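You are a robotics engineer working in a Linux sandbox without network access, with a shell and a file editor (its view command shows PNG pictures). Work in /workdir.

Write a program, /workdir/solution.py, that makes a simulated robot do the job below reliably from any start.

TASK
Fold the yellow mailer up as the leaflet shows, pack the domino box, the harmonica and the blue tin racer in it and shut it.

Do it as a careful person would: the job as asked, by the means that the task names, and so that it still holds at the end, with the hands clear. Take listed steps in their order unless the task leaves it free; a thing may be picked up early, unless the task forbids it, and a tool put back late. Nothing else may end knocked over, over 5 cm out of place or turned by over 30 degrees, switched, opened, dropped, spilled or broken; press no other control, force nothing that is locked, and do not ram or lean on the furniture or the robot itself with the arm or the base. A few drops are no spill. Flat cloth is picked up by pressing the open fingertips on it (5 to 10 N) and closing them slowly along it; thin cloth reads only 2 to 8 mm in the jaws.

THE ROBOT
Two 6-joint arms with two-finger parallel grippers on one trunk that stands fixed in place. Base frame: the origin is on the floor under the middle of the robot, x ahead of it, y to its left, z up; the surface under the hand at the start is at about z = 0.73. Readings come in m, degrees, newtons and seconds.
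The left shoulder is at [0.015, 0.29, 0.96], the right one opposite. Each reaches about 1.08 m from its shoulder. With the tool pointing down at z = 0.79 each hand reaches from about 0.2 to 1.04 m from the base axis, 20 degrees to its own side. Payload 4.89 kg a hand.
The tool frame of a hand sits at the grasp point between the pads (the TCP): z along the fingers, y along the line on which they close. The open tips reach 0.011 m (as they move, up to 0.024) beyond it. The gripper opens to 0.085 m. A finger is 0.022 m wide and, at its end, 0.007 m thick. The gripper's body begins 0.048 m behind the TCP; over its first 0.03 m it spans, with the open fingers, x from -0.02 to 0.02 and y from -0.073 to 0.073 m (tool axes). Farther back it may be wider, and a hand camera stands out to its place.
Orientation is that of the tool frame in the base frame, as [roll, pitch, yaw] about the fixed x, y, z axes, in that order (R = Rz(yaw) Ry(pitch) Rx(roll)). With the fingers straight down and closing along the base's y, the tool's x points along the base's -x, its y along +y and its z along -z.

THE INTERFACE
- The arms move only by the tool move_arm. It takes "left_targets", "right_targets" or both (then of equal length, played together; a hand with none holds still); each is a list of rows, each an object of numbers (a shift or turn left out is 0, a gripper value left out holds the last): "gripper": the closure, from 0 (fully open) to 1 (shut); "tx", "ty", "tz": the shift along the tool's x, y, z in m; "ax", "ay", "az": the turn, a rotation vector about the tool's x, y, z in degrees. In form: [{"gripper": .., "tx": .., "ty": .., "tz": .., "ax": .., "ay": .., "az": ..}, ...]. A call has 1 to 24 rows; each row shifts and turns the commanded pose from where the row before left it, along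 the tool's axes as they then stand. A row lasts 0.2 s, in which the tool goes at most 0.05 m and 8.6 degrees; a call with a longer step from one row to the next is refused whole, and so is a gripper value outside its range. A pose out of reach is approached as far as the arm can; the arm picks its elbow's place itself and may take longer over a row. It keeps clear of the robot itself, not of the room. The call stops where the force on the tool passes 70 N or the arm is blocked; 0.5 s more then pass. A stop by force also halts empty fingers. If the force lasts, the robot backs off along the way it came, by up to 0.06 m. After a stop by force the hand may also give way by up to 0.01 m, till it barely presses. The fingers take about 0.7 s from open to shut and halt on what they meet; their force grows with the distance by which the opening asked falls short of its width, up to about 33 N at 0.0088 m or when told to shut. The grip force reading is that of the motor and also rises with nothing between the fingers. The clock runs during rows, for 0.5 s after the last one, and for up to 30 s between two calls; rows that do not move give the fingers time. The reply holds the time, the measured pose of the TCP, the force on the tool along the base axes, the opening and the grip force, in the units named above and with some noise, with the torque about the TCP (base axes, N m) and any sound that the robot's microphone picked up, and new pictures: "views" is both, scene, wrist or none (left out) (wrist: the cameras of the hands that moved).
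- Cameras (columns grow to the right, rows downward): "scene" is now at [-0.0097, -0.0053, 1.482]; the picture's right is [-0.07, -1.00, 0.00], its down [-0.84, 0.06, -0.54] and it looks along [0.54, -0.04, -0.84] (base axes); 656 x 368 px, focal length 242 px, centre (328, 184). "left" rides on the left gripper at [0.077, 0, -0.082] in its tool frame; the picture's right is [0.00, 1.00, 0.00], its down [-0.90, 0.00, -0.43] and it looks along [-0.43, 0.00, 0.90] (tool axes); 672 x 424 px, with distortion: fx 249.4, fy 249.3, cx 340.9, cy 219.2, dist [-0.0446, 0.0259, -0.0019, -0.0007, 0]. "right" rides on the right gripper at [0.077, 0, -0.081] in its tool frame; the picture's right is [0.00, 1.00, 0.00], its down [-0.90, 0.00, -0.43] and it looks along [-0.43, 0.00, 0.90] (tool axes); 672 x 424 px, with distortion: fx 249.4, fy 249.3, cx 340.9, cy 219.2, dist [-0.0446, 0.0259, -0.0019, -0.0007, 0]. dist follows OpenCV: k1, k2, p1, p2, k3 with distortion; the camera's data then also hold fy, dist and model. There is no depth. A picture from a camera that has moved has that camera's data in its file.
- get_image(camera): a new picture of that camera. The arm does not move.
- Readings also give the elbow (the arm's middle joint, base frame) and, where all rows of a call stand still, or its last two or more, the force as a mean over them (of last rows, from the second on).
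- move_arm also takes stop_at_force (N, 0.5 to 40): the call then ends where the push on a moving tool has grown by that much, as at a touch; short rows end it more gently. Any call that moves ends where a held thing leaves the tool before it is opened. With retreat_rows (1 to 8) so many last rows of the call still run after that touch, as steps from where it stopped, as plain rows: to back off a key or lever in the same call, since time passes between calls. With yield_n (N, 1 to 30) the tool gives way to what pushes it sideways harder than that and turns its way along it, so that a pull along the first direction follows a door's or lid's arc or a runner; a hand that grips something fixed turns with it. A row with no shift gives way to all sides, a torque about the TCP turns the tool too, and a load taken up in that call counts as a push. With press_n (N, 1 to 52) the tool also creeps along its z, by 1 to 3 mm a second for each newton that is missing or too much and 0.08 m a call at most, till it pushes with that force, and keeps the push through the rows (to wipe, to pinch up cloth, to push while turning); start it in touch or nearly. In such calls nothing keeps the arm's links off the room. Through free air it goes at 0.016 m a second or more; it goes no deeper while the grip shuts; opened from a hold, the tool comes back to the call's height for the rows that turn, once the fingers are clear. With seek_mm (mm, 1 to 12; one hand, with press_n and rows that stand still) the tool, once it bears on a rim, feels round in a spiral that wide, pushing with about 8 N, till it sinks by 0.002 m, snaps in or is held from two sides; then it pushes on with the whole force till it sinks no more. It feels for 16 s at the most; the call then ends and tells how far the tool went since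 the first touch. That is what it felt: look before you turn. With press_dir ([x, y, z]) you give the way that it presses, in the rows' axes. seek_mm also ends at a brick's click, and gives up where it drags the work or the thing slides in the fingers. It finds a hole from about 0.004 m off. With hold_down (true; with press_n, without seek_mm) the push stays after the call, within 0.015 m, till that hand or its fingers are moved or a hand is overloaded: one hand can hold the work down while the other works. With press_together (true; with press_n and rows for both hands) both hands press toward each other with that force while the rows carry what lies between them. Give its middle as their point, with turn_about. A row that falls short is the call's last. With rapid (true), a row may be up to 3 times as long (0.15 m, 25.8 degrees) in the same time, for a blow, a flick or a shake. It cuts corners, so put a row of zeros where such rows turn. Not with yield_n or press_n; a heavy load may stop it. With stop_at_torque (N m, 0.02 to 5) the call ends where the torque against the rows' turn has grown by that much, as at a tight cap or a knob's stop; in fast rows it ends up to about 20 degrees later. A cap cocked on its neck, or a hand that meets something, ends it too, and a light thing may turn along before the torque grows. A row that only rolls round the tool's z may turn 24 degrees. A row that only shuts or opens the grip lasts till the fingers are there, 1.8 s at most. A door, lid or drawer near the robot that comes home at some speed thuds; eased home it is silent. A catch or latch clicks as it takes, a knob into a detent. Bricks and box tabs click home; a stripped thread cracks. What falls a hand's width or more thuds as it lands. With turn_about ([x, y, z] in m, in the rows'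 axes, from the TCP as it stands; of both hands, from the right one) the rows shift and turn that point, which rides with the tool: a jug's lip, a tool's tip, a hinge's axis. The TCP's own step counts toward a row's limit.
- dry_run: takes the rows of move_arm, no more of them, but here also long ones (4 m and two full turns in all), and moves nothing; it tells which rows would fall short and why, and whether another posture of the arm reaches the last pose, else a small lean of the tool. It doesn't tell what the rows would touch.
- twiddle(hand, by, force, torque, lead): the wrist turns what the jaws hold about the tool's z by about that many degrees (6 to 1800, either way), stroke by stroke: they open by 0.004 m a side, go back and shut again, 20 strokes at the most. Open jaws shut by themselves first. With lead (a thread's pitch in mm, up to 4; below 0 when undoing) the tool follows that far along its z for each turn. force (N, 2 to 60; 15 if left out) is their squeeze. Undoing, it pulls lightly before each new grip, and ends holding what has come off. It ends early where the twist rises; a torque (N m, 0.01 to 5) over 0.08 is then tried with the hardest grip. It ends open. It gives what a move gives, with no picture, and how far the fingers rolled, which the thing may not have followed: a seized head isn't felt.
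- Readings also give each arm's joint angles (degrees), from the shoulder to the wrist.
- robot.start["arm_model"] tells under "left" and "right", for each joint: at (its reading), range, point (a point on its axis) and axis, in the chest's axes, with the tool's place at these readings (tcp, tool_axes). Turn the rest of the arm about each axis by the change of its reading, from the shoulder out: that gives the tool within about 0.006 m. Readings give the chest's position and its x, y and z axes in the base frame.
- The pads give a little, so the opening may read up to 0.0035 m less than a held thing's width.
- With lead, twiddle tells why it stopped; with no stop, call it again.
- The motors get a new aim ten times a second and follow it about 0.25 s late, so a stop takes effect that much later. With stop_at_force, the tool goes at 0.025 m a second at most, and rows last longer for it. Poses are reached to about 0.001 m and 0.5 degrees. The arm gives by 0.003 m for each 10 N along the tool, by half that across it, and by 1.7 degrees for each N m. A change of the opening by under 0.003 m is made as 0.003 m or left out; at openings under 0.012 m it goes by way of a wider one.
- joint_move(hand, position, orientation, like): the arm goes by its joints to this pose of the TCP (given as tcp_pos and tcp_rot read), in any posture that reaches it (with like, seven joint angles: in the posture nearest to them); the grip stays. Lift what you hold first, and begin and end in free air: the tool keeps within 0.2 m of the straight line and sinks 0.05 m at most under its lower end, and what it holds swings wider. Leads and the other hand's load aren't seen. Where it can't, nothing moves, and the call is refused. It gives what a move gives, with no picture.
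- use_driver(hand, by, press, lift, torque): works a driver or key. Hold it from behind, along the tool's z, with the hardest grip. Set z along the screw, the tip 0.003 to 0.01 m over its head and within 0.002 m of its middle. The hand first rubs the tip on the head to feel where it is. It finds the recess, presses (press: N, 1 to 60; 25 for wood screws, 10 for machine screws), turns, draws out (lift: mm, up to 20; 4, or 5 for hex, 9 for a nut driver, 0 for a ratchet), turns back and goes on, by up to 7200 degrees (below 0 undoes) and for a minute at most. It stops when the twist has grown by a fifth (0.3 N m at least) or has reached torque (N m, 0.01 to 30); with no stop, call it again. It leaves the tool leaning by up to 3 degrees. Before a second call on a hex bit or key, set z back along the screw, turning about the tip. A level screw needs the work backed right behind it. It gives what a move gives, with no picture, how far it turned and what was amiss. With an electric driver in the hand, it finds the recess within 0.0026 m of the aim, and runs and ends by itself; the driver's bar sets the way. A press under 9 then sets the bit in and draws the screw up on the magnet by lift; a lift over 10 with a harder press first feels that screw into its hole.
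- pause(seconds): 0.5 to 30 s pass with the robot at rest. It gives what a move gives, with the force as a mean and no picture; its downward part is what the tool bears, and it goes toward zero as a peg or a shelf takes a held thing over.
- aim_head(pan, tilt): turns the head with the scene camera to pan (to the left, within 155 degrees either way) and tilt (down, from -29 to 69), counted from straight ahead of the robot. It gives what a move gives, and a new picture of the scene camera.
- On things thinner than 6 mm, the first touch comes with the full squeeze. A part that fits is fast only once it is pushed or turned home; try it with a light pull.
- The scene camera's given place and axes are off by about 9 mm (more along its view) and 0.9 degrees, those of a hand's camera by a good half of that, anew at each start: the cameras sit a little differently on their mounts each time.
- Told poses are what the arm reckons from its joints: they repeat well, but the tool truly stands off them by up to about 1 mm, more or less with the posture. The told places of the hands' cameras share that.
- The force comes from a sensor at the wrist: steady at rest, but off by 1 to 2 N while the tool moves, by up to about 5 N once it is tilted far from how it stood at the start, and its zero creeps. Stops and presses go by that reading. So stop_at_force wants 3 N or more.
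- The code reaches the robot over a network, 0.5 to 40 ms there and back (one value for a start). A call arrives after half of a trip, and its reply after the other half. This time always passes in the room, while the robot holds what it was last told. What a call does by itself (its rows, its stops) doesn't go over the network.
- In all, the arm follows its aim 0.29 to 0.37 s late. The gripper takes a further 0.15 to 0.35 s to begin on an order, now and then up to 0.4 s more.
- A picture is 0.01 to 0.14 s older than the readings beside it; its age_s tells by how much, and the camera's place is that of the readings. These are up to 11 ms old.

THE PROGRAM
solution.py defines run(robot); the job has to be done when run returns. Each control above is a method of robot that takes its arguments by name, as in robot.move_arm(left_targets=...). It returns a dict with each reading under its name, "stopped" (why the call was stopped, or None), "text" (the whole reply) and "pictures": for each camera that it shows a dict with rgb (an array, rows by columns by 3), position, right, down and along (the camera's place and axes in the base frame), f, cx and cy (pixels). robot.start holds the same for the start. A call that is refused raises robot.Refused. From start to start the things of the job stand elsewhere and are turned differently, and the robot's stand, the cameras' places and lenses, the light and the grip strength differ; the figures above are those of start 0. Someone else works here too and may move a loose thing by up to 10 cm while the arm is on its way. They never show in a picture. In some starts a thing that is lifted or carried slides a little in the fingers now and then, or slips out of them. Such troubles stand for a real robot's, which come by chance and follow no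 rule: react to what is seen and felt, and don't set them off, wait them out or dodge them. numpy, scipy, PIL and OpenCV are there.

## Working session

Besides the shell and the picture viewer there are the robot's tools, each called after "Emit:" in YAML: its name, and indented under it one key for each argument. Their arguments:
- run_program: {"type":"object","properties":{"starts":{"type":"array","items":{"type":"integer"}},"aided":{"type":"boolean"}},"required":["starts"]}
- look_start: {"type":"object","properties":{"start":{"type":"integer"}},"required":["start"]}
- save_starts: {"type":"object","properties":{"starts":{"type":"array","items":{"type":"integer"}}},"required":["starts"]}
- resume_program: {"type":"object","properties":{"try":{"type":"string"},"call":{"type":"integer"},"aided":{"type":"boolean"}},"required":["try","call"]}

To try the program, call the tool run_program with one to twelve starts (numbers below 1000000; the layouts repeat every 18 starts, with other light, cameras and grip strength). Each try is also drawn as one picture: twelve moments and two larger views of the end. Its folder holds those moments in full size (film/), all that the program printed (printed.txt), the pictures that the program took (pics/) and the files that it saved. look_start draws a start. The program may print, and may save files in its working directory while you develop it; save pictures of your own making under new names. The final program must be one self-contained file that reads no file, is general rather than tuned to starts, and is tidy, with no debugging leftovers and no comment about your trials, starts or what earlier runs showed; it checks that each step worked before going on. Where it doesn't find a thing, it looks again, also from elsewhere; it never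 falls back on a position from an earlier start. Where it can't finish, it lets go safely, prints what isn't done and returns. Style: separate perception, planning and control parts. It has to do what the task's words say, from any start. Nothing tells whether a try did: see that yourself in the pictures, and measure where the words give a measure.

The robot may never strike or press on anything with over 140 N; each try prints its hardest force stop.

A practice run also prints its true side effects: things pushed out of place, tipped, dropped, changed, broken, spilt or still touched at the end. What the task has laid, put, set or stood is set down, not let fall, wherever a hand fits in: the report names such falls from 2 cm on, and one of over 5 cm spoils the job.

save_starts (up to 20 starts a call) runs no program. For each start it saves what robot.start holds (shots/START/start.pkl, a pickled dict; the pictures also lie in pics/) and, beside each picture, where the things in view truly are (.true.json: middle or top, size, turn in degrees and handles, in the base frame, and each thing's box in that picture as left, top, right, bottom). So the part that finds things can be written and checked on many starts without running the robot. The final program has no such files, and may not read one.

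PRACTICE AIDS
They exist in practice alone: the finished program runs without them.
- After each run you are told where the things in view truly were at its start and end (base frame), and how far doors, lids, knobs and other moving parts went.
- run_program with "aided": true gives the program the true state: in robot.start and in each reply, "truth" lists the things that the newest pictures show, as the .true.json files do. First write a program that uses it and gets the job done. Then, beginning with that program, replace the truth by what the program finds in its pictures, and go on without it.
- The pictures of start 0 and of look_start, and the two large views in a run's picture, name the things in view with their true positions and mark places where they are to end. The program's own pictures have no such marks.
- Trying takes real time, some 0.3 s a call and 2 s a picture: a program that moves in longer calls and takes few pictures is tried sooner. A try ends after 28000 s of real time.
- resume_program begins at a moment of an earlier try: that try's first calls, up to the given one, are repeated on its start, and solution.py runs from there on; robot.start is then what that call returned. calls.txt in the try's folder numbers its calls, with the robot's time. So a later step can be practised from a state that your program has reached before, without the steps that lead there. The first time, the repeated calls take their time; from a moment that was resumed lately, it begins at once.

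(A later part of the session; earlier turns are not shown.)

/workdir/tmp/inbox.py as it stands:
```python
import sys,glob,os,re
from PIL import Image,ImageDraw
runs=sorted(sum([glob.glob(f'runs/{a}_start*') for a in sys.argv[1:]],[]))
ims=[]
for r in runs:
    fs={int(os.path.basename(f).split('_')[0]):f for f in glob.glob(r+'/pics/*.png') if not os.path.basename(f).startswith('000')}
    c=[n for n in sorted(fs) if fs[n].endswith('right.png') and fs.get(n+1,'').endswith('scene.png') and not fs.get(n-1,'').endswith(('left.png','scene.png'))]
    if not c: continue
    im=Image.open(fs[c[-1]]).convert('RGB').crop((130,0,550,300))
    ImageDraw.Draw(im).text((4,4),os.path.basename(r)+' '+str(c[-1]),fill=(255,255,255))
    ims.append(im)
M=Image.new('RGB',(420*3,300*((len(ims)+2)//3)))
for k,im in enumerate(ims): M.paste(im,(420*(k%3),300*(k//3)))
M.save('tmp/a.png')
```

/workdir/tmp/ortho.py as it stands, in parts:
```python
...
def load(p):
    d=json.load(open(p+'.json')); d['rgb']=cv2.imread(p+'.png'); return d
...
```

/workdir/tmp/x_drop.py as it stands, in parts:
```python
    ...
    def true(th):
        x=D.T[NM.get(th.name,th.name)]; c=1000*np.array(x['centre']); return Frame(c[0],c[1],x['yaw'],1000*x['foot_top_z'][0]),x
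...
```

View /workdir/tmp/a.png

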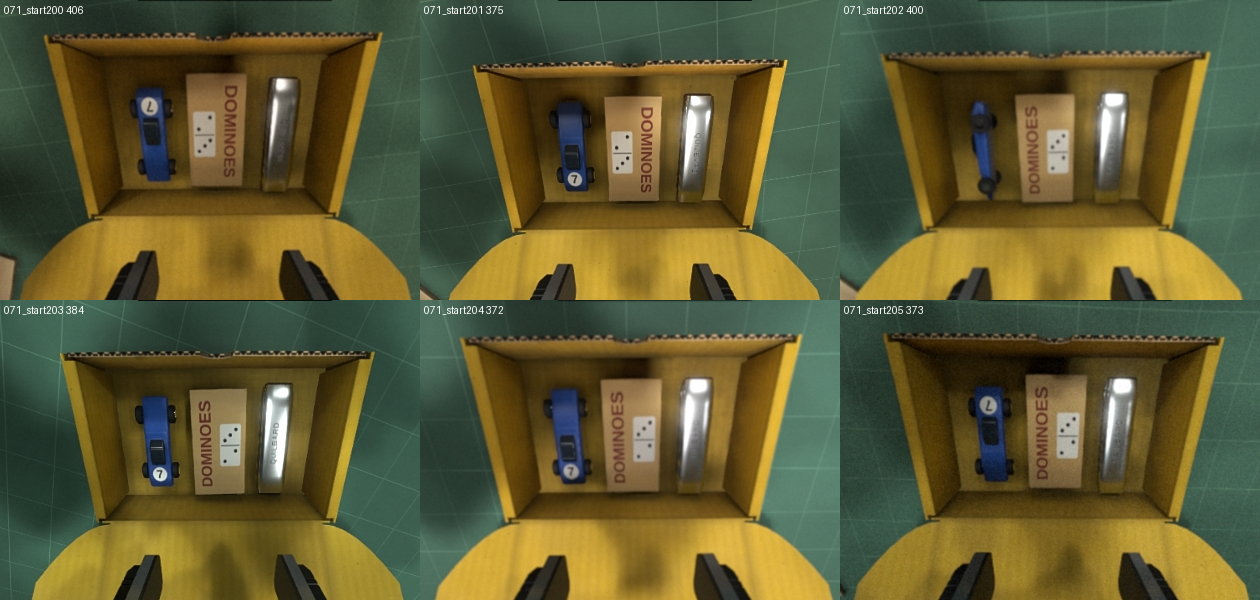

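Emit:
run_program:
  starts: [206,207,208,209,210,211]

```text
start 206: the program ran to its end; ended at 804 s after 426 calls; force stops 0; side effects: none; picture: runs/072_start206/film.png
truly, at the start (base frame, m): yellow mailer middle [0.422, 0.094, 0.731], turned -80.0 degrees; domino box middle [0.51, -0.279, 0.748], turned -71.0 degrees; yellow mailer inside top [0.426, 0.094, 0.733], turned -80.0 degrees; harmonica middle [0.674, -0.232, 0.748], turned -70.0 degrees; blue tin racer middle [0.597, -0.254, 0.748], turned -80.0 degrees; yellow mailer lid middle [0.606, 0.125, 0.731], turned to -0.0 degrees (shut 90.0, open 0.0); yellow mailer tuck flap middle [0.693, 0.14, 0.731], turned to -0.0 degrees (shut 90.0, open 0.0); yellow mailer left lid wing middle [0.587, 0.239, 0.731], turned to 0.0 degrees (shut 90.0, open 0.0); posting board middle [0.578, -0.26, 0.734], turned -74.0 degrees; yellow mailer back wall middle [0.515, 0.109, 0.731], turned to -0.0 degrees (shut 90.0, open 0.0); yellow mailer right lid wing middle [0.626, 0.01, 0.731], turned to 0.0 degrees (shut 90.0, open 0.0); yellow mailer left back ear middle [0.492, 0.235, 0.731], turned to 0.0 degrees (shut 90.0, open 0.0); yellow mailer right back ear middle [0.535, -0.017, 0.731], turned to 0.0 degrees (shut 90.0, open 0.0); mailer leaflet middle [0.932, 0.069, 0.863], turned -78.0 degrees; yellow mailer left outer wall middle [0.399, 0.228, 0.731], turned to 0.0 degrees (shut 90.0, open 0.0); yellow mailer right outer wall middle [0.445, -0.04, 0.731], turned to 0.0 degrees (shut 90.0, open 0.0)
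truly, at the end (base frame, m): yellow mailer left wall top middle [0.44, 0.198, 0.797], turned to 89.7 degrees (shut 90.0, open 0.0); yellow mailer right wall top middle [0.445, -0.002, 0.797], turned to 88.5 degrees (shut 90.0, open 0.0); yellow mailer left lid wing middle [0.441, 0.19, 0.771], turned to 89.1 degrees (shut 90.0, open 0.0); yellow mailer right lid wing middle [0.445, 0.005, 0.771], turned to 89.1 degrees (shut 90.0, open 0.0); yellow mailer left outer wall middle [0.44, 0.201, 0.764], turned to 89.6 degrees (shut 90.0, open 0.0); yellow mailer right outer wall middle [0.445, -0.006, 0.764], turned to 89.6 degrees (shut 90.0, open 0.0); yellow mailer left inner wall middle [0.44, 0.194, 0.765], turned to 89.7 degrees (shut 90.0, open 0.0); yellow mailer right inner wall middle [0.444, 0.001, 0.765], turned to 90.9 degrees (shut 90.0, open 0.0); yellow mailer lid middle [0.443, 0.098, 0.795], turned to 90.2 degrees (shut 90.0, open 0.0); yellow mailer back wall middle [0.503, 0.099, 0.764], turned to 90.9 degrees (shut 90.0, open 0.0); yellow mailer tuck flap middle [0.384, 0.097, 0.765], turned to 89.4 degrees (shut 90.0, open 0.0); yellow mailer front wall middle [0.381, 0.097, 0.764], turned to 89.4 degrees (shut 90.0, open 0.0); posting board middle [0.578, -0.26, 0.734], turned -74.0 degrees
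truly, parts that move: yellow mailer lid turns from 90 (shut) to 0 (open) degrees: -0 at the start, -82.9 to 90.2 on the way, 90.2 at the end; yellow mailer tuck flap turns from 90 (shut) to 0 (open) degrees: -0 at the start, -32.3 to 109.9 on the way, 89.4 at the end; yellow mailer left lid wing turns from 90 (shut) to 0 (open) degrees: 0 at the start, 0 to 147 on the way, 89.1 at the end; yellow mailer back wall turns from 90 (shut) to 0 (open) degrees: -0 at the start, -0.1 to 159.2 on the way, 90.9 at the end; yellow mailer right lid wing turns from 90 (shut) to 0 (open) degrees: 0 at the start, -4.2 to 146.8 on the way, 89.1 at the end; yellow mailer left back ear turns from 90 (shut) to 0 (open) degrees: 0 at the start, -72 to 154.5 on the way, 89.6 at the end; yellow mailer right back ear turns from 90 (shut) to 0 (open) degrees: 0 at the start, -72 to 154.3 on the way, 89.6 at the end; yellow mailer left outer wall turns from 90 (shut) to 0 (open) degrees: 0 at the start, -0.1 to 90.5 on the way, 89.6 at the end
The mailer is folded, packed and shut.

start 207: the program ran to its end; ended at 780 s after 418 calls; force stops 0; side effects: none; picture: runs/072_start207/film.png
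truly, at the start (base frame, m): yellow mailer middle [0.359, 0.112, 0.731], turned -83.0 degrees; domino box middle [0.455, -0.272, 0.748], turned 101.0 degrees; yellow mailer inside top [0.363, 0.112, 0.733], turned -83.0 degrees; harmonica middle [0.287, -0.295, 0.748], turned 102.0 degrees; blue tin racer middle [0.366, -0.284, 0.748], turned 92.0 degrees; yellow mailer tuck flap middle [0.632, 0.143, 0.731], turned to -0.0 degrees (shut 90.0, open 0.0); yellow mailer right lid wing middle [0.558, 0.018, 0.731], turned to 0.0 degrees (shut 90.0, open 0.0); yellow mailer lid middle [0.544, 0.133, 0.731], turned to -0.0 degrees (shut 90.0, open 0.0); yellow mailer back wall middle [0.452, 0.123, 0.731], turned to -0.0 degrees (shut 90.0, open 0.0); yellow mailer right back ear middle [0.465, -0.004, 0.731], turned to 0.0 degrees (shut 90.0, open 0.0); mailer leaflet middle [0.836, -0.038, 0.863], turned -104.0 degrees; yellow mailer left lid wing middle [0.531, 0.249, 0.731], turned to 0.0 degrees (shut 90.0, open 0.0); yellow mailer left back ear middle [0.436, 0.249, 0.731], turned to 0.0 degrees (shut 90.0, open 0.0); yellow mailer right outer wall middle [0.374, -0.023, 0.731], turned to 0.0 degrees (shut 90.0, open 0.0); posting board middle [0.386, -0.281, 0.734], turned 98.0 degrees; yellow mailer right wall top middle [0.378, -0.059, 0.731], turned to 0.0 degrees (shut 90.0, open 0.0)
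truly, at the end (base frame, m): yellow mailer left wall top middle [0.393, 0.215, 0.797], turned to 89.7 degrees (shut 90.0, open 0.0); yellow mailer right wall top middle [0.349, 0.02, 0.797], turned to 89.5 degrees (shut 90.0, open 0.0); yellow mailer left lid wing middle [0.391, 0.208, 0.771], turned to 89.1 degrees (shut 90.0, open 0.0); yellow mailer left outer wall middle [0.393, 0.219, 0.764], turned to 89.6 degrees (shut 90.0, open 0.0); yellow mailer right lid wing middle [0.351, 0.027, 0.771], turned to 89.1 degrees (shut 90.0, open 0.0); yellow mailer right outer wall middle [0.348, 0.017, 0.764], turned to 89.6 degrees (shut 90.0, open 0.0); yellow mailer left inner wall middle [0.392, 0.212, 0.765], turned to 89.7 degrees (shut 90.0, open 0.0); yellow mailer right inner wall middle [0.35, 0.024, 0.765], turned to 89.8 degrees (shut 90.0, open 0.0); yellow mailer lid middle [0.371, 0.118, 0.795], turned to 90.3 degrees (shut 90.0, open 0.0); yellow mailer back wall middle [0.43, 0.104, 0.764], turned to 91.1 degrees (shut 90.0, open 0.0); yellow mailer tuck flap middle [0.313, 0.13, 0.765], turned to 89.4 degrees (shut 90.0, open 0.0); yellow mailer front wall middle [0.31, 0.131, 0.764], turned to 89.3 degrees (shut 90.0, open 0.0); posting board middle [0.386, -0.281, 0.734], turned 98.0 degrees
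truly, parts that move: yellow mailer tuck flap turns from 90 (shut) to 0 (open) degrees: -0 at the start, -32.6 to 105.2 on the way, 89.4 at the end; yellow mailer right lid wing turns from 90 (shut) to 0 (open) degrees: 0 at the start, -3.8 to 146.7 on the way, 89.1 at the end; yellow mailer lid turns from 90 (shut) to 0 (open) degrees: -0 at the start, -82.5 to 90.3 on the way, 90.3 at the end; yellow mailer back wall turns from 90 (shut) to 0 (open) degrees: -0 at the start, -0.1 to 159.4 on the way, 91.1 at the end; yellow mailer right back ear turns from 90 (shut) to 0 (open) degrees: 0 at the start, -72.9 to 154.2 on the way, 89.6 at the end; yellow mailer left lid wing turns from 90 (shut) to 0 (open) degrees: 0 at the start, 0 to 147.4 on the way, 89.1 at the end; yellow mailer left back ear turns from 90 (shut) to 0 (open) degrees: 0 at the start, -72.9 to 153.5 on the way, 89.6 at the end; yellow mailer right outer wall turns from 90 (shut) to 0 (open) degrees: 0 at the start, -0.2 to 90.5 on the way, 89.6 at the end
The mailer is folded, packed and shut.

start 208: the program ran to its end; ended at 875 s after 471 calls; force stops 3, the hardest at 70 N; side effects: none; picture: runs/072_start208/film.png
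truly, at the start (base frame, m): yellow mailer middle [0.393, 0.2, 0.731], turned -102.0 degrees; domino box middle [0.54, -0.156, 0.748], turned -90.0 degrees; yellow mailer inside top [0.397, 0.199, 0.733], turned -102.0 degrees; harmonica middle [0.709, -0.164, 0.748], turned -89.0 degrees; blue tin racer middle [0.63, -0.16, 0.748], turned -99.0 degrees; yellow mailer left back ear middle [0.509, 0.306, 0.731], turned to 0.0 degrees (shut 90.0, open 0.0); yellow mailer left lid wing middle [0.599, 0.276, 0.731], turned to 0.0 degrees (shut 90.0, open 0.0); yellow mailer left outer wall middle [0.42, 0.333, 0.731], turned to 0.0 degrees (shut 90.0, open 0.0); yellow mailer left wall top middle [0.427, 0.368, 0.731], turned to 0.0 degrees (shut 90.0, open 0.0); yellow mailer back wall middle [0.485, 0.181, 0.731], turned to -0.0 degrees (shut 90.0, open 0.0); yellow mailer left inner wall middle [0.435, 0.402, 0.731], turned to 0.0 degrees (shut 90.0, open 0.0); yellow mailer lid middle [0.575, 0.162, 0.731], turned to -0.0 degrees (shut 90.0, open 0.0); posting board middle [0.61, -0.159, 0.734], turned -93.0 degrees; yellow mailer left front ear middle [0.328, 0.343, 0.731], turned to -0.0 degrees (shut 90.0, open 0.0); yellow mailer tuck flap middle [0.662, 0.144, 0.731], turned to -0.0 degrees (shut 90.0, open 0.0); yellow mailer front wall middle [0.301, 0.219, 0.731], turned to 0.0 degrees (shut 90.0, open 0.0)
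truly, at the end (base frame, m): yellow mailer left wall top middle [0.467, 0.313, 0.797], turned to 89.6 degrees (shut 90.0, open 0.0); yellow mailer right wall top middle [0.459, 0.113, 0.797], turned to 89.7 degrees (shut 90.0, open 0.0); yellow mailer left lid wing middle [0.467, 0.305, 0.771], turned to 89.1 degrees (shut 90.0, open 0.0); yellow mailer left outer wall middle [0.467, 0.316, 0.764], turned to 89.6 degrees (shut 90.0, open 0.0); yellow mailer right lid wing middle [0.46, 0.121, 0.771], turned to 89.1 degrees (shut 90.0, open 0.0); yellow mailer right outer wall middle [0.459, 0.109, 0.764], turned to 89.6 degrees (shut 90.0, open 0.0); yellow mailer left inner wall middle [0.467, 0.309, 0.765], turned to 89.8 degrees (shut 90.0, open 0.0); yellow mailer right inner wall middle [0.459, 0.117, 0.765], turned to 89.7 degrees (shut 90.0, open 0.0); yellow mailer left front ear middle [0.433, 0.314, 0.763], turned to 89.5 degrees (shut 90.0, open 0.0); yellow mailer right front ear middle [0.425, 0.114, 0.763], turned to 89.5 degrees (shut 90.0, open 0.0); yellow mailer lid middle [0.463, 0.213, 0.795], turned to 90.6 degrees (shut 90.0, open 0.0); yellow mailer back wall middle [0.524, 0.21, 0.764], turned to 91.0 degrees (shut 90.0, open 0.0); yellow mailer tuck flap middle [0.404, 0.215, 0.764], turned to 89.0 degrees (shut 90.0, open 0.0); yellow mailer front wall middle [0.401, 0.215, 0.764], turned to 89.4 degrees (shut 90.0, open 0.0); posting board middle [0.61, -0.159, 0.734], turned -93.0 degrees
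truly, parts that move: yellow mailer left back ear turns from 90 (shut) to 0 (open) degrees: 0 at the start, -72 to 153.7 on the way, 89.6 at the end; yellow mailer left lid wing turns from 90 (shut) to 0 (open) degrees: 0 at the start, 0 to 147.6 on the way, 89.1 at the end; yellow mailer left outer wall turns from 90 (shut) to 0 (open) degrees: 0 at the start, -0.1 to 90.4 on the way, 89.6 at the end; yellow mailer left wall top turns from 90 (shut) to 0 (open) degrees: 0 at the start, -3 to 91.5 on the way, 89.6 at the end; yellow mailer back wall turns from 90 (shut) to 0 (open) degrees: -0 at the start, -0.1 to 159.1 on the way, 91 at the end; yellow mailer left inner wall turns from 90 (shut) to 0 (open) degrees: 0 at the start, -0.1 to 130.6 on the way, 89.8 at the end; yellow mailer lid turns from 90 (shut) to 0 (open) degrees: -0 at the start, -82.9 to 90.6 on the way, 90.6 at the end; yellow mailer left front ear turns from 90 (shut) to 0 (open) degrees: -0 at the start, -72.2 to 151.9 on the way, 89.5 at the end
the front wall: stopped in row 5 (left hand): the force on the tool passed its limit at 70 N (the readings are from after the stop); the commanded pose is now the measured one
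The mailer is folded, packed and shut.

start 209: the program ran to its end; ended at 851 s after 447 calls; force stops 0; side effects: none; picture: runs/072_start209/film.png
truly, at the start (base frame, m): yellow mailer middle [0.428, 0.097, 0.731], turned -99.0 degrees; domino box middle [0.529, -0.254, 0.748], turned -107.0 degrees; yellow mailer inside top [0.432, 0.096, 0.733], turned -99.0 degrees; harmonica middle [0.689, -0.312, 0.748], turned -106.0 degrees; blue tin racer middle [0.614, -0.284, 0.748], turned -116.0 degrees; yellow mailer lid middle [0.613, 0.068, 0.731], turned to -0.0 degrees (shut 90.0, open 0.0); yellow mailer tuck flap middle [0.7, 0.055, 0.731], turned to -0.0 degrees (shut 90.0, open 0.0); yellow mailer left lid wing middle [0.631, 0.183, 0.731], turned to 0.0 degrees (shut 90.0, open 0.0); yellow mailer back wall middle [0.521, 0.083, 0.731], turned to -0.0 degrees (shut 90.0, open 0.0); yellow mailer right lid wing middle [0.596, -0.047, 0.731], turned to 0.0 degrees (shut 90.0, open 0.0); posting board middle [0.595, -0.278, 0.734], turned -110.0 degrees; yellow mailer left back ear middle [0.54, 0.209, 0.731], turned to 0.0 degrees (shut 90.0, open 0.0); yellow mailer right back ear middle [0.501, -0.043, 0.731], turned to 0.0 degrees (shut 90.0, open 0.0); mailer leaflet middle [0.943, 0.111, 0.863], turned -83.0 degrees; yellow mailer left outer wall middle [0.449, 0.231, 0.731], turned to 0.0 degrees (shut 90.0, open 0.0); yellow mailer left wall top middle [0.455, 0.267, 0.731], turned to 0.0 degrees (shut 90.0, open 0.0)
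truly, at the end (base frame, m): yellow mailer left wall top middle [0.451, 0.21, 0.797], turned to 88.8 degrees (shut 90.0, open 0.0); yellow mailer right wall top middle [0.443, 0.01, 0.797], turned to 89.3 degrees (shut 90.0, open 0.0); yellow mailer right lid wing middle [0.443, 0.018, 0.771], turned to 89.1 degrees (shut 90.0, open 0.0); yellow mailer left lid wing middle [0.451, 0.202, 0.771], turned to 89.0 degrees (shut 90.0, open 0.0); yellow mailer right outer wall middle [0.443, 0.006, 0.764], turned to 89.6 degrees (shut 90.0, open 0.0); yellow mailer left outer wall middle [0.451, 0.213, 0.764], turned to 89.6 degrees (shut 90.0, open 0.0); yellow mailer right inner wall middle [0.443, 0.014, 0.765], turned to 90.1 degrees (shut 90.0, open 0.0); yellow mailer left inner wall middle [0.451, 0.206, 0.765], turned to 90.5 degrees (shut 90.0, open 0.0); yellow mailer lid middle [0.447, 0.11, 0.796], turned to 90.0 degrees (shut 90.0, open 0.0); yellow mailer back wall middle [0.508, 0.107, 0.764], turned to 90.9 degrees (shut 90.0, open 0.0); yellow mailer tuck flap middle [0.388, 0.112, 0.766], turned to 89.7 degrees (shut 90.0, open 0.0); yellow mailer front wall middle [0.385, 0.112, 0.764], turned to 89.4 degrees (shut 90.0, open 0.0); posting board middle [0.595, -0.278, 0.734], turned -110.0 degrees
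truly, parts that move: yellow mailer lid turns from 90 (shut) to 0 (open) degrees: -0 at the start, -81.8 to 90 on the way, 90 at the end; yellow mailer tuck flap turns from 90 (shut) to 0 (open) degrees: -0 at the start, -31.7 to 108.6 on the way, 89.7 at the end; yellow mailer left lid wing turns from 90 (shut) to 0 (open) degrees: 0 at the start, 0 to 147.2 on the way, 89 at the end; yellow mailer back wall turns from 90 (shut) to 0 (open) degrees: -0 at the start, -0.1 to 159.2 on the way, 90.9 at the end; yellow mailer right lid wing turns from 90 (shut) to 0 (open) degrees: 0 at the start, -3.9 to 147.2 on the way, 89.1 at the end; yellow mailer left back ear turns from 90 (shut) to 0 (open) degrees: 0 at the start, -72.1 to 153.2 on the way, 89.6 at the end; yellow mailer right back ear turns from 90 (shut) to 0 (open) degrees: 0 at the start, -72.1 to 153.3 on the way, 89.6 at the end; yellow mailer left outer wall turns from 90 (shut) to 0 (open) degrees: 0 at the start, 0 to 91.1 on the way, 89.6 at the end
The mailer is folded, packed and shut.

start 210: the program ran to its end; ended at 858 s after 441 calls; force stops 0; side effects: none; picture: runs/072_start210/film.png
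truly, at the start (base frame, m): yellow mailer middle [0.499, 0.193, 0.731], turned -91.0 degrees; domino box middle [0.557, -0.182, 0.748], turned 93.0 degrees; yellow mailer inside top [0.503, 0.193, 0.733], turned -91.0 degrees; harmonica middle [0.387, -0.182, 0.748], turned 94.0 degrees; blue tin racer middle [0.467, -0.182, 0.748], turned 84.0 degrees; yellow mailer back wall middle [0.593, 0.192, 0.731], turned to -0.0 degrees (shut 90.0, open 0.0); yellow mailer lid middle [0.685, 0.191, 0.731], turned to -0.0 degrees (shut 90.0, open 0.0); yellow mailer left back ear middle [0.594, 0.319, 0.731], turned to 0.0 degrees (shut 90.0, open 0.0); yellow mailer left lid wing middle [0.688, 0.307, 0.731], turned to 0.0 degrees (shut 90.0, open 0.0); yellow mailer right back ear middle [0.59, 0.065, 0.731], turned to 0.0 degrees (shut 90.0, open 0.0); yellow mailer right lid wing middle [0.685, 0.074, 0.731], turned to 0.0 degrees (shut 90.0, open 0.0); yellow mailer left outer wall middle [0.501, 0.329, 0.731], turned to 0.0 degrees (shut 90.0, open 0.0); yellow mailer tuck flap middle [0.774, 0.189, 0.731], turned to -0.0 degrees (shut 90.0, open 0.0); yellow mailer left wall top middle [0.502, 0.365, 0.731], turned to 0.0 degrees (shut 90.0, open 0.0); yellow mailer right outer wall middle [0.497, 0.057, 0.731], turned to 0.0 degrees (shut 90.0, open 0.0); yellow mailer front wall middle [0.405, 0.195, 0.731], turned to 0.0 degrees (shut 90.0, open 0.0)
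truly, at the end (base frame, m): yellow mailer left wall top middle [0.494, 0.304, 0.797], turned to 90.1 degrees (shut 90.0, open 0.0); yellow mailer right wall top middle [0.488, 0.104, 0.797], turned to 89.0 degrees (shut 90.0, open 0.0); yellow mailer left lid wing middle [0.494, 0.296, 0.771], turned to 89.1 degrees (shut 90.0, open 0.0); yellow mailer right lid wing middle [0.488, 0.111, 0.771], turned to 89.0 degrees (shut 90.0, open 0.0); yellow mailer left outer wall middle [0.494, 0.307, 0.764], turned to 89.6 degrees (shut 90.0, open 0.0); yellow mailer right outer wall middle [0.488, 0.1, 0.764], turned to 89.6 degrees (shut 90.0, open 0.0); yellow mailer left inner wall middle [0.494, 0.3, 0.764], turned to 89.3 degrees (shut 90.0, open 0.0); yellow mailer right inner wall middle [0.488, 0.107, 0.765], turned to 90.3 degrees (shut 90.0, open 0.0); yellow mailer lid middle [0.491, 0.204, 0.795], turned to 90.0 degrees (shut 90.0, open 0.0); yellow mailer back wall middle [0.552, 0.202, 0.764], turned to 91.0 degrees (shut 90.0, open 0.0); yellow mailer tuck flap middle [0.432, 0.206, 0.765], turned to 89.7 degrees (shut 90.0, open 0.0); yellow mailer front wall middle [0.429, 0.206, 0.764], turned to 89.3 degrees (shut 90.0, open 0.0); posting board middle [0.487, -0.182, 0.734], turned 90.0 degrees
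truly, parts that move: yellow mailer back wall turns from 90 (shut) to 0 (open) degrees: -0 at the start, -0.1 to 159.6 on the way, 91 at the end; yellow mailer lid turns from 90 (shut) to 0 (open) degrees: -0 at the start, -82 to 90 on the way, 90 at the end; yellow mailer left back ear turns from 90 (shut) to 0 (open) degrees: 0 at the start, -73.3 to 152.3 on the way, 89.6 at the end; yellow mailer left lid wing turns from 90 (shut) to 0 (open) degrees: 0 at the start, 0 to 147.2 on the way, 89.1 at the end; yellow mailer right back ear turns from 90 (shut) to 0 (open) degrees: 0 at the start, -73.3 to 152.6 on the way, 89.6 at the end; yellow mailer right lid wing turns from 90 (shut) to 0 (open) degrees: 0 at the start, -3.5 to 146.8 on the way, 89 at the end; yellow mailer left outer wall turns from 90 (shut) to 0 (open) degrees: 0 at the start, -0.1 to 90.4 on the way, 89.6 at the end; yellow mailer tuck flap turns from 90 (shut) to 0 (open) degrees: -0 at the start, -31.8 to 107.7 on the way, 89.7 at the end
The mailer is folded, packed and shut.

start 211: the program ran to its end; ended at 41 s after 36 calls; force stops 0; side effects: none; picture: runs/072_start211/film.png
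truly, at the start (base frame, m): yellow mailer middle [0.406, 0.19, 0.731], turned -68.0 degrees; domino box middle [0.477, -0.202, 0.748], turned -64.0 degrees; yellow mailer inside top [0.41, 0.192, 0.733], turned -68.0 degrees; harmonica middle [0.634, -0.137, 0.748], turned -63.0 degrees; blue tin racer middle [0.56, -0.168, 0.748], turned -73.0 degrees; yellow mailer tuck flap middle [0.661, 0.293, 0.731], turned to -0.0 degrees (shut 90.0, open 0.0); yellow mailer lid middle [0.579, 0.26, 0.731], turned to -0.0 degrees (shut 90.0, open 0.0); posting board middle [0.542, -0.175, 0.734], turned -67.0 degrees; yellow mailer right lid wing middle [0.623, 0.152, 0.731], turned to 0.0 degrees (shut 90.0, open 0.0); yellow mailer left lid wing middle [0.536, 0.368, 0.731], turned to 0.0 degrees (shut 90.0, open 0.0); yellow mailer back wall middle [0.493, 0.225, 0.731], turned to -0.0 degrees (shut 90.0, open 0.0); yellow mailer right back ear middle [0.539, 0.107, 0.731], turned to 0.0 degrees (shut 90.0, open 0.0); mailer leaflet middle [0.9, 0.06, 0.863], turned -104.0 degrees; yellow mailer left back ear middle [0.444, 0.343, 0.731], turned to 0.0 degrees (shut 90.0, open 0.0); yellow mailer right inner wall middle [0.483, -0.002, 0.731], turned to 0.0 degrees (shut 90.0, open 0.0); yellow mailer right outer wall middle [0.457, 0.064, 0.731], turned to 0.0 degrees (shut 90.0, open 0.0)
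truly, at the end (base frame, m): yellow mailer middle [0.406, 0.19, 0.731], turned -68.0 degrees; domino box middle [0.477, -0.202, 0.748], turned -64.0 degrees; yellow mailer inside top [0.41, 0.192, 0.733], turned -68.0 degrees; harmonica middle [0.634, -0.137, 0.748], turned -63.0 degrees; blue tin racer middle [0.56, -0.168, 0.748], turned -73.0 degrees; yellow mailer left lid wing middle [0.536, 0.368, 0.731], turned to 0.0 degrees (shut 90.0, open 0.0); yellow mailer left back ear middle [0.444, 0.343, 0.731], turned to 0.0 degrees (shut 90.0, open 0.0); yellow mailer left inner wall middle [0.329, 0.382, 0.731], turned to 0.0 degrees (shut 90.0, open 0.0); yellow mailer left wall top middle [0.342, 0.35, 0.731], turned to 0.0 degrees (shut 90.0, open 0.0); yellow mailer left outer wall middle [0.355, 0.316, 0.731], turned to 0.0 degrees (shut 90.0, open 0.0); yellow mailer lid middle [0.579, 0.26, 0.731], turned to -0.0 degrees (shut 90.0, open 0.0); yellow mailer back wall middle [0.493, 0.225, 0.731], turned to -0.0 degrees (shut 90.0, open 0.0); yellow mailer tuck flap middle [0.661, 0.293, 0.731], turned to -0.0 degrees (shut 90.0, open 0.0); yellow mailer left front ear middle [0.272, 0.274, 0.731], turned to -0.0 degrees (shut 90.0, open 0.0); posting board middle [0.542, -0.175, 0.734], turned -67.0 degrees; buggy body middle [0.6, 0.811, 0.746], turned -90.0 degrees
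truly, parts that move: yellow mailer tuck flap turns from 90 (shut) to 0 (open) degrees: -0 at the start, -0 to -0 on the way, -0 at the end; yellow mailer lid turns from 90 (shut) to 0 (open) degrees: -0 at the start, -0 to -0 on the way, -0 at the end; yellow mailer right lid wing turns from 90 (shut) to 0 (open) degrees: 0 at the start, 0 to 0 on the way, 0 at the end; yellow mailer left lid wing turns from 90 (shut) to 0 (open) degrees: 0 at the start, 0 to 0 on the way, 0 at the end; yellow mailer back wall turns from 90 (shut) to 0 (open) degrees: -0 at the start, -0 to -0 on the way, -0 at the end; yellow mailer right back ear turns from 90 (shut) to 0 (open) degrees: 0 at the start, 0 to 0 on the way, 0 at the end; yellow mailer left back ear turns from 90 (shut) to 0 (open) degrees: 0 at the start, 0 to 0 on the way, 0 at the end; yellow mailer right inner wall turns from 90 (shut) to 0 (open) degrees: 0 at the start, 0 to 0 on the way, 0 at the end
finding the blank: it is not to be seen
finding the blank: it is not to be seen
finding the blank: it is not to be seen
finding the blank: it is not to be seen
finding the blank: it is not to be seen
finding the blank: it is not to be seen
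Not done: finding the blank, the front wall, lifting the lid, the back wall, the right ears, the left ears, the left side wall, the right side wall, packing, the right wing, the left wing, the tuck flap, shutting the lid
Not packed: domino box, harmonica, racer
```

```bash
cd /workdir; python tmp/inbox.py 072; ls runs/072_start211/pics | grep png | tr '\n' ' '; python - <<'E'
from PIL import Image
import glob
fs=sorted(glob.glob('runs/072_start211/pics/*scene.png'))
fs=[fs[0],fs[2],fs[4],fs[6]]
M=Image.new('RGB',(656*2,368*2))
for k,f in enumerate(fs): M.paste(Image.open(f).convert('RGB'),(656*(k%2),368*(k//2)))
M.save('tmp/b.png'); print(fs)
E
```

```text
000_left.png 000_right.png 000_scene.png 004_scene.png 005_scene.png 011_scene.png 012_scene.png 018_scene.png 019_scene.png 025_scene.png 026_scene.png 032_scene.png 033_scene.png 039_scene.png 040_scene.png ['runs/072_start211/pics/000_scene.png', 'runs/072_start211/pics/005_scene.png', 'runs/072_start211/pics/012_scene.png', 'runs/072_start211/pics/019_scene.png']
```

View /workdir/tmp/a.png

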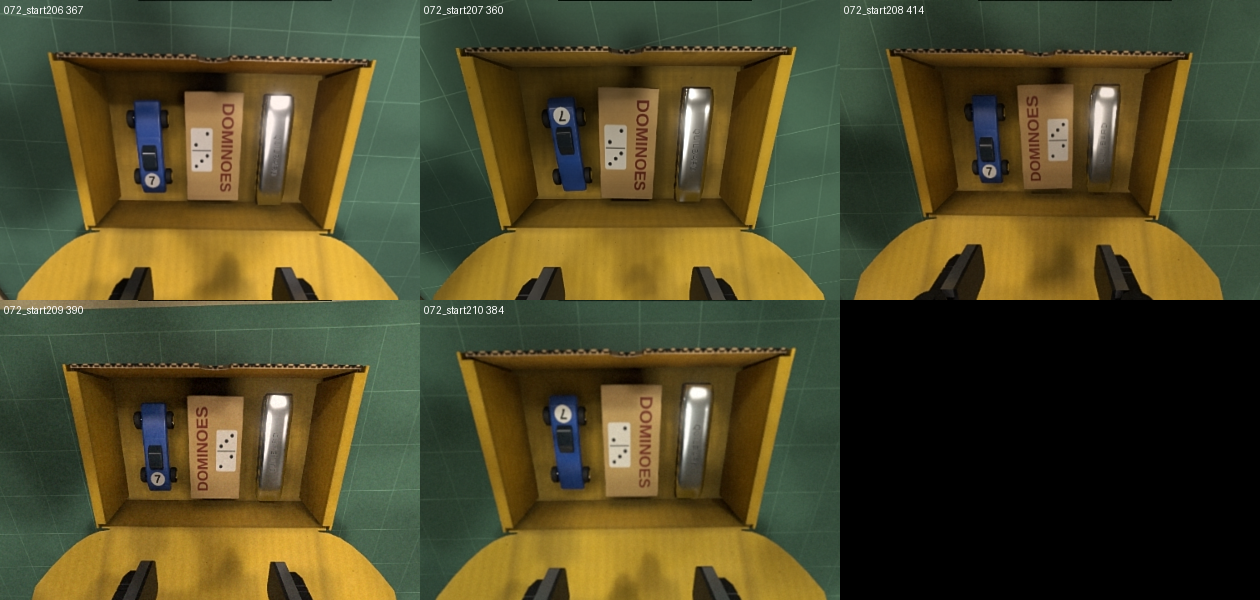

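View /workdir/tmp/b.png

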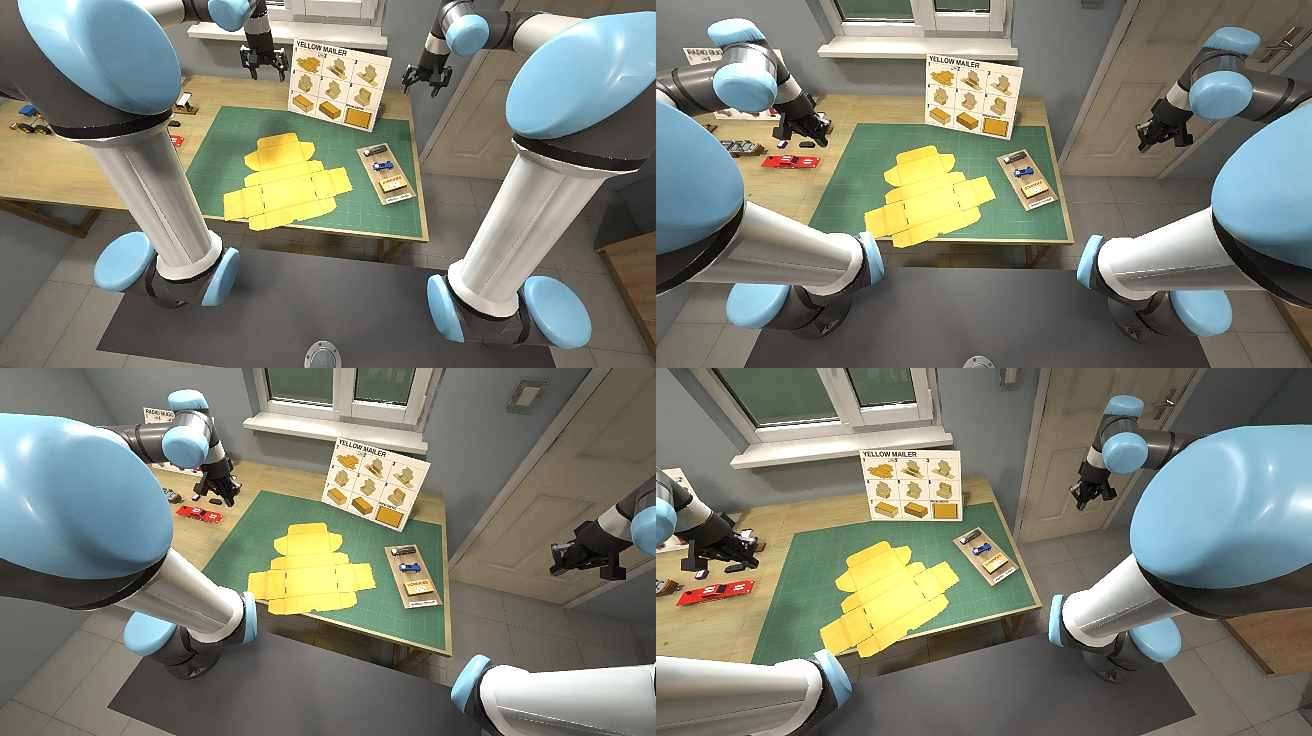

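```bash
cd /workdir && ls shots | tr '\n' ' '; cat > tmp/t60.py <<'E'
import sys,json,numpy as np,cv2
from PIL import Image
for f in ['runs/072_start211/pics/005_scene.png','runs/072_start210/pics/005_scene.png']:
    a=np.array(Image.open(f).convert('RGB')).astype(float)
    print(f)
    for name,(x,y) in dict(blank=(275,205),blank2=(265,160),mat=(210,170),wood=(110,190),leaf=(330,85)).items():
        p=a[y-2:y+3,x-2:x+3].reshape(-1,3).mean(0); print(name,p.round(),((p[0]-p[2])/(p.sum()+20)).round(3))
E
python tmp/t60.py; python - <<'E'
from PIL import Image
M=Image.new('RGB',(672*2,424))
for k,f in enumerate(['left','right']): M.paste(Image.open(f'/workdir/runs/072_start211/pics/000_{f}.png').convert('RGB'),(672*k,0))
M.save('/workdir/tmp/b.png')
E
```

```text
0 1 10 11 12 13 14 15 16 17 18 19 2 20 21 22 23 24 25 26 27 28 29 3 30 31 32 33 34 35 4 5 6 7 8 9 runs/072_start211/pics/005_scene.png
blank [255. 255. 145.] 0.163
blank2 [253. 240.  98.] 0.255
mat [ 99. 133. 104.] -0.014
wood [206. 188. 137.] 0.126
leaf [245. 230. 203.] 0.06
runs/072_start210/pics/005_scene.png
blank [216. 177.  60.] 0.329
blank2 [184. 151.  53.] 0.32
mat [57. 82. 66.] -0.042
wood [143. 139. 102.] 0.103
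leaf [82. 89. 87.] -0.016
```

View /workdir/tmp/b.png

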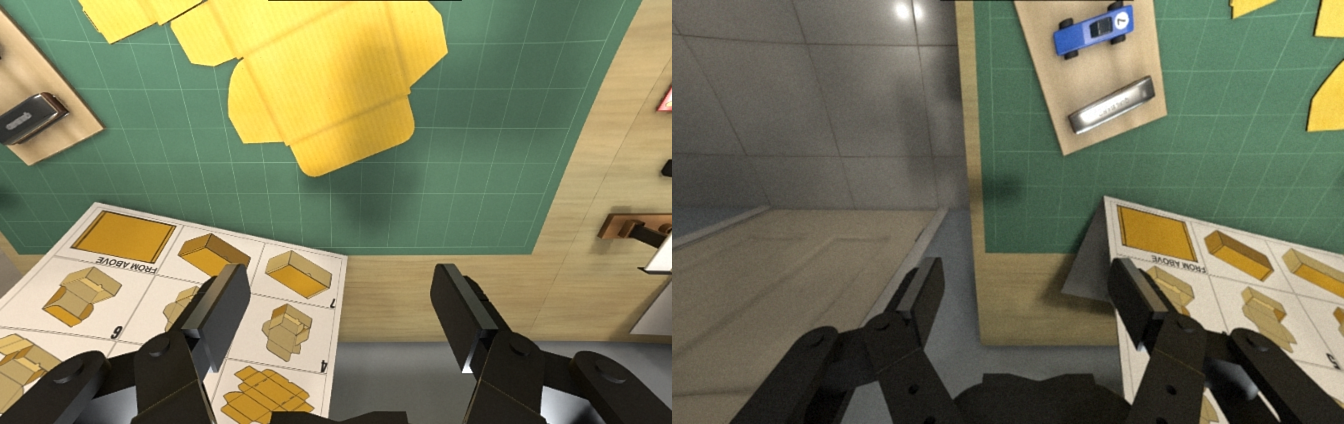

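Emit:
save_starts:
  starts: [1000,1001,1002,1003,1004,1005,1006,1007,1008,1009,1010,1011,1012,1013,1014,1015,1016,1017,1018,211]

```text
shots/1000: start.pkl, pics/000_scene.true.json, pics/000_right.true.json, pics/000_left.true.json
shots/1001: start.pkl, pics/000_scene.true.json, pics/000_right.true.json, pics/000_left.true.json
shots/1002: start.pkl, pics/000_scene.true.json, pics/000_right.true.json, pics/000_left.true.json
shots/1003: start.pkl, pics/000_scene.true.json, pics/000_right.true.json, pics/000_left.true.json
shots/1004: start.pkl, pics/000_scene.true.json, pics/000_right.true.json, pics/000_left.true.json
shots/1005: start.pkl, pics/000_scene.true.json, pics/000_right.true.json, pics/000_left.true.json
shots/1006: start.pkl, pics/000_scene.true.json, pics/000_right.true.json, pics/000_left.true.json
shots/1007: start.pkl, pics/000_scene.true.json, pics/000_right.true.json, pics/000_left.true.json
shots/1008: start.pkl, pics/000_scene.true.json, pics/000_right.true.json, pics/000_left.true.json
shots/1009: start.pkl, pics/000_scene.true.json, pics/000_right.true.json, pics/000_left.true.json
shots/1010: start.pkl, pics/000_scene.true.json, pics/000_right.true.json, pics/000_left.true.json
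shots/1011: start.pkl, pics/000_scene.true.json, pics/000_right.true.json, pics/000_left.true.json
shots/1012: start.pkl, pics/000_scene.true.json, pics/000_right.true.json, pics/000_left.true.json
shots/1013: start.pkl, pics/000_scene.true.json, pics/000_right.true.json, pics/000_left.true.json
shots/1014: start.pkl, pics/000_scene.true.json, pics/000_right.true.json, pics/000_left.true.json
shots/1015: start.pkl, pics/000_scene.true.json, pics/000_right.true.json, pics/000_left.true.json
shots/1016: start.pkl, pics/000_scene.true.json, pics/000_right.true.json, pics/000_left.true.json
shots/1017: start.pkl, pics/000_scene.true.json, pics/000_right.true.json, pics/000_left.true.json
shots/1018: start.pkl, pics/000_scene.true.json, pics/000_right.true.json, pics/000_left.true.json
shots/211: start.pkl, pics/000_scene.true.json, pics/000_right.true.json, pics/000_left.true.json
```

Emit:
save_starts:
  starts: [1019,1020,1021,1022,1023,1024,1025,1026,1027,1028,1029,1030,1031,1032,1033,1034,1035,1036,1037,1038]

```text
shots/1019: start.pkl, pics/000_scene.true.json, pics/000_right.true.json, pics/000_left.true.json
shots/1020: start.pkl, pics/000_scene.true.json, pics/000_right.true.json, pics/000_left.true.json
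shots/1021: start.pkl, pics/000_scene.true.json, pics/000_right.true.json, pics/000_left.true.json
shots/1022: start.pkl, pics/000_scene.true.json, pics/000_right.true.json, pics/000_left.true.json
shots/1023: start.pkl, pics/000_scene.true.json, pics/000_right.true.json, pics/000_left.true.json
shots/1024: start.pkl, pics/000_scene.true.json, pics/000_right.true.json, pics/000_left.true.json
shots/1025: start.pkl, pics/000_scene.true.json, pics/000_right.true.json, pics/000_left.true.json
shots/1026: start.pkl, pics/000_scene.true.json, pics/000_right.true.json, pics/000_left.true.json
shots/1027: start.pkl, pics/000_scene.true.json, pics/000_right.true.json, pics/000_left.true.json
shots/1028: start.pkl, pics/000_scene.true.json, pics/000_right.true.json, pics/000_left.true.json
shots/1029: start.pkl, pics/000_scene.true.json, pics/000_right.true.json, pics/000_left.true.json
shots/1030: start.pkl, pics/000_scene.true.json, pics/000_right.true.json, pics/000_left.true.json
shots/1031: start.pkl, pics/000_scene.true.json, pics/000_right.true.json, pics/000_left.true.json
shots/1032: start.pkl, pics/000_scene.true.json, pics/000_right.true.json, pics/000_left.true.json
shots/1033: start.pkl, pics/000_scene.true.json, pics/000_right.true.json, pics/000_left.true.json
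shots/1034: start.pkl, pics/000_scene.true.json, pics/000_right.true.json, pics/000_left.true.json
shots/1035: start.pkl, pics/000_scene.true.json, pics/000_right.true.json, pics/000_left.true.json
shots/1036: start.pkl, pics/000_scene.true.json, pics/000_right.true.json, pics/000_left.true.json
shots/1037: start.pkl, pics/000_scene.true.json, pics/000_right.true.json, pics/000_left.true.json
shots/1038: start.pkl, pics/000_scene.true.json, pics/000_right.true.json, pics/000_left.true.json
```

Emit:
save_starts:
  starts: [1039,1040,1041,1042,1043,1044,1045,1046,1047,1048,1049,1050,1051,1052,1053,1054,1055,1056,1057,1058]

```text
shots/1039: start.pkl, pics/000_scene.true.json, pics/000_right.true.json, pics/000_left.true.json
shots/1040: start.pkl, pics/000_scene.true.json, pics/000_right.true.json, pics/000_left.true.json
shots/1041: start.pkl, pics/000_scene.true.json, pics/000_right.true.json, pics/000_left.true.json
shots/1042: start.pkl, pics/000_scene.true.json, pics/000_right.true.json, pics/000_left.true.json
shots/1043: start.pkl, pics/000_scene.true.json, pics/000_right.true.json, pics/000_left.true.json
shots/1044: start.pkl, pics/000_scene.true.json, pics/000_right.true.json, pics/000_left.true.json
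shots/1045: start.pkl, pics/000_scene.true.json, pics/000_right.true.json, pics/000_left.true.json
shots/1046: start.pkl, pics/000_scene.true.json, pics/000_right.true.json, pics/000_left.true.json
shots/1047: start.pkl, pics/000_scene.true.json, pics/000_right.true.json, pics/000_left.true.json
shots/1048: start.pkl, pics/000_scene.true.json, pics/000_right.true.json, pics/000_left.true.json
shots/1049: start.pkl, pics/000_scene.true.json, pics/000_right.true.json, pics/000_left.true.json
shots/1050: start.pkl, pics/000_scene.true.json, pics/000_right.true.json, pics/000_left.true.json
shots/1051: start.pkl, pics/000_scene.true.json, pics/000_right.true.json, pics/000_left.true.json
shots/1052: start.pkl, pics/000_scene.true.json, pics/000_right.true.json, pics/000_left.true.json
shots/1053: start.pkl, pics/000_scene.true.json, pics/000_right.true.json, pics/000_left.true.json
shots/1054: start.pkl, pics/000_scene.true.json, pics/000_right.true.json, pics/000_left.true.json
shots/1055: start.pkl, pics/000_scene.true.json, pics/000_right.true.json, pics/000_left.true.json
shots/1056: start.pkl, pics/000_scene.true.json, pics/000_right.true.json, pics/000_left.true.json
shots/1057: start.pkl, pics/000_scene.true.json, pics/000_right.true.json, pics/000_left.true.json
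shots/1058: start.pkl, pics/000_scene.true.json, pics/000_right.true.json, pics/000_left.true.json
```

Emit:
save_starts:
  starts: [1059,1060,1061,1062,1063,1064,1065,1066,1067,1068,1069,1070,1071,1072,1073,1074,1075,1076,1077,1078]

```text
shots/1059: start.pkl, pics/000_scene.true.json, pics/000_right.true.json, pics/000_left.true.json
shots/1060: start.pkl, pics/000_scene.true.json, pics/000_right.true.json, pics/000_left.true.json
shots/1061: start.pkl, pics/000_scene.true.json, pics/000_right.true.json, pics/000_left.true.json
shots/1062: start.pkl, pics/000_scene.true.json, pics/000_right.true.json, pics/000_left.true.json
shots/1063: start.pkl, pics/000_scene.true.json, pics/000_right.true.json, pics/000_left.true.json
shots/1064: start.pkl, pics/000_scene.true.json, pics/000_right.true.json, pics/000_left.true.json
shots/1065: start.pkl, pics/000_scene.true.json, pics/000_right.true.json, pics/000_left.true.json
shots/1066: start.pkl, pics/000_scene.true.json, pics/000_right.true.json, pics/000_left.true.json
shots/1067: start.pkl, pics/000_scene.true.json, pics/000_right.true.json, pics/000_left.true.json
shots/1068: start.pkl, pics/000_scene.true.json, pics/000_right.true.json, pics/000_left.true.json
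shots/1069: start.pkl, pics/000_scene.true.json, pics/000_right.true.json, pics/000_left.true.json
shots/1070: start.pkl, pics/000_scene.true.json, pics/000_right.true.json, pics/000_left.true.json
shots/1071: start.pkl, pics/000_scene.true.json, pics/000_right.true.json, pics/000_left.true.json
shots/1072: start.pkl, pics/000_scene.true.json, pics/000_right.true.json, pics/000_left.true.json
shots/1073: start.pkl, pics/000_scene.true.json, pics/000_right.true.json, pics/000_left.true.json
shots/1074: start.pkl, pics/000_scene.true.json, pics/000_right.true.json, pics/000_left.true.json
shots/1075: start.pkl, pics/000_scene.true.json, pics/000_right.true.json, pics/000_left.true.json
shots/1076: start.pkl, pics/000_scene.true.json, pics/000_right.true.json, pics/000_left.true.json
shots/1077: start.pkl, pics/000_scene.true.json, pics/000_right.true.json, pics/000_left.true.json
shots/1078: start.pkl, pics/000_scene.true.json, pics/000_right.true.json, pics/000_left.true.json
```

```bash
cd /workdir; cmp solution.py tmp/final_v2.py && echo same; python - <<'E'
import json,pickle
t=json.load(open('shots/211/pics/000_scene.true.json'))
print(str(t)[:900])
s=pickle.load(open('shots/211/start.pkl','rb')); print(s['pictures']['scene'].keys())
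E
```

```text
same
{'time_s': 0.0, 'things': [{'name': 'yellow mailer', 'centre': [0.406, 0.19, 0.731], 'size': [0.206, 0.123, 0.003], 'yaw': -68.0, 'tilt': 0, 'foot_top_z': [0.73, 0.733], 'box': [260, 174, 319, 213]}, {'name': 'domino box', 'centre': [0.477, -0.202, 0.748], 'size': [0.096, 0.05, 0.02], 'yaw': -64.0, 'tilt': 0, 'foot_top_z': [0.738, 0.758], 'box': [378, 174, 408, 194]}, {'name': 'yellow mailer inside', 'top': [0.41, 0.192, 0.733], 'size': [0.162, 0.096], 'yaw': -68.0}, {'name': 'harmonica', 'centre': [0.634, -0.137, 0.748], 'size': [0.102, 0.028, 0.021], 'yaw': -63.0, 'tilt': 0, 'foot_top_z': [0.738, 0.759], 'box': [364, 145, 388, 157]}, {'name': 'blue tin racer', 'centre': [0.56, -0.168, 0.748], 'size': [0.085, 0.036, 0.02], 'yaw': -73.0, 'tilt': 0, 'foot_top_z': [0.738, 0.758], 'box': [372, 161, 394, 172]}, {'name': 'yellow mailer tuck flap', 'centre': [0.661, 0.293, 0.731], 'handles': [
dict_keys(['position', 'right', 'down', 'along', 'f', 'cx', 'cy', 'age_s', 'rgb'])
```

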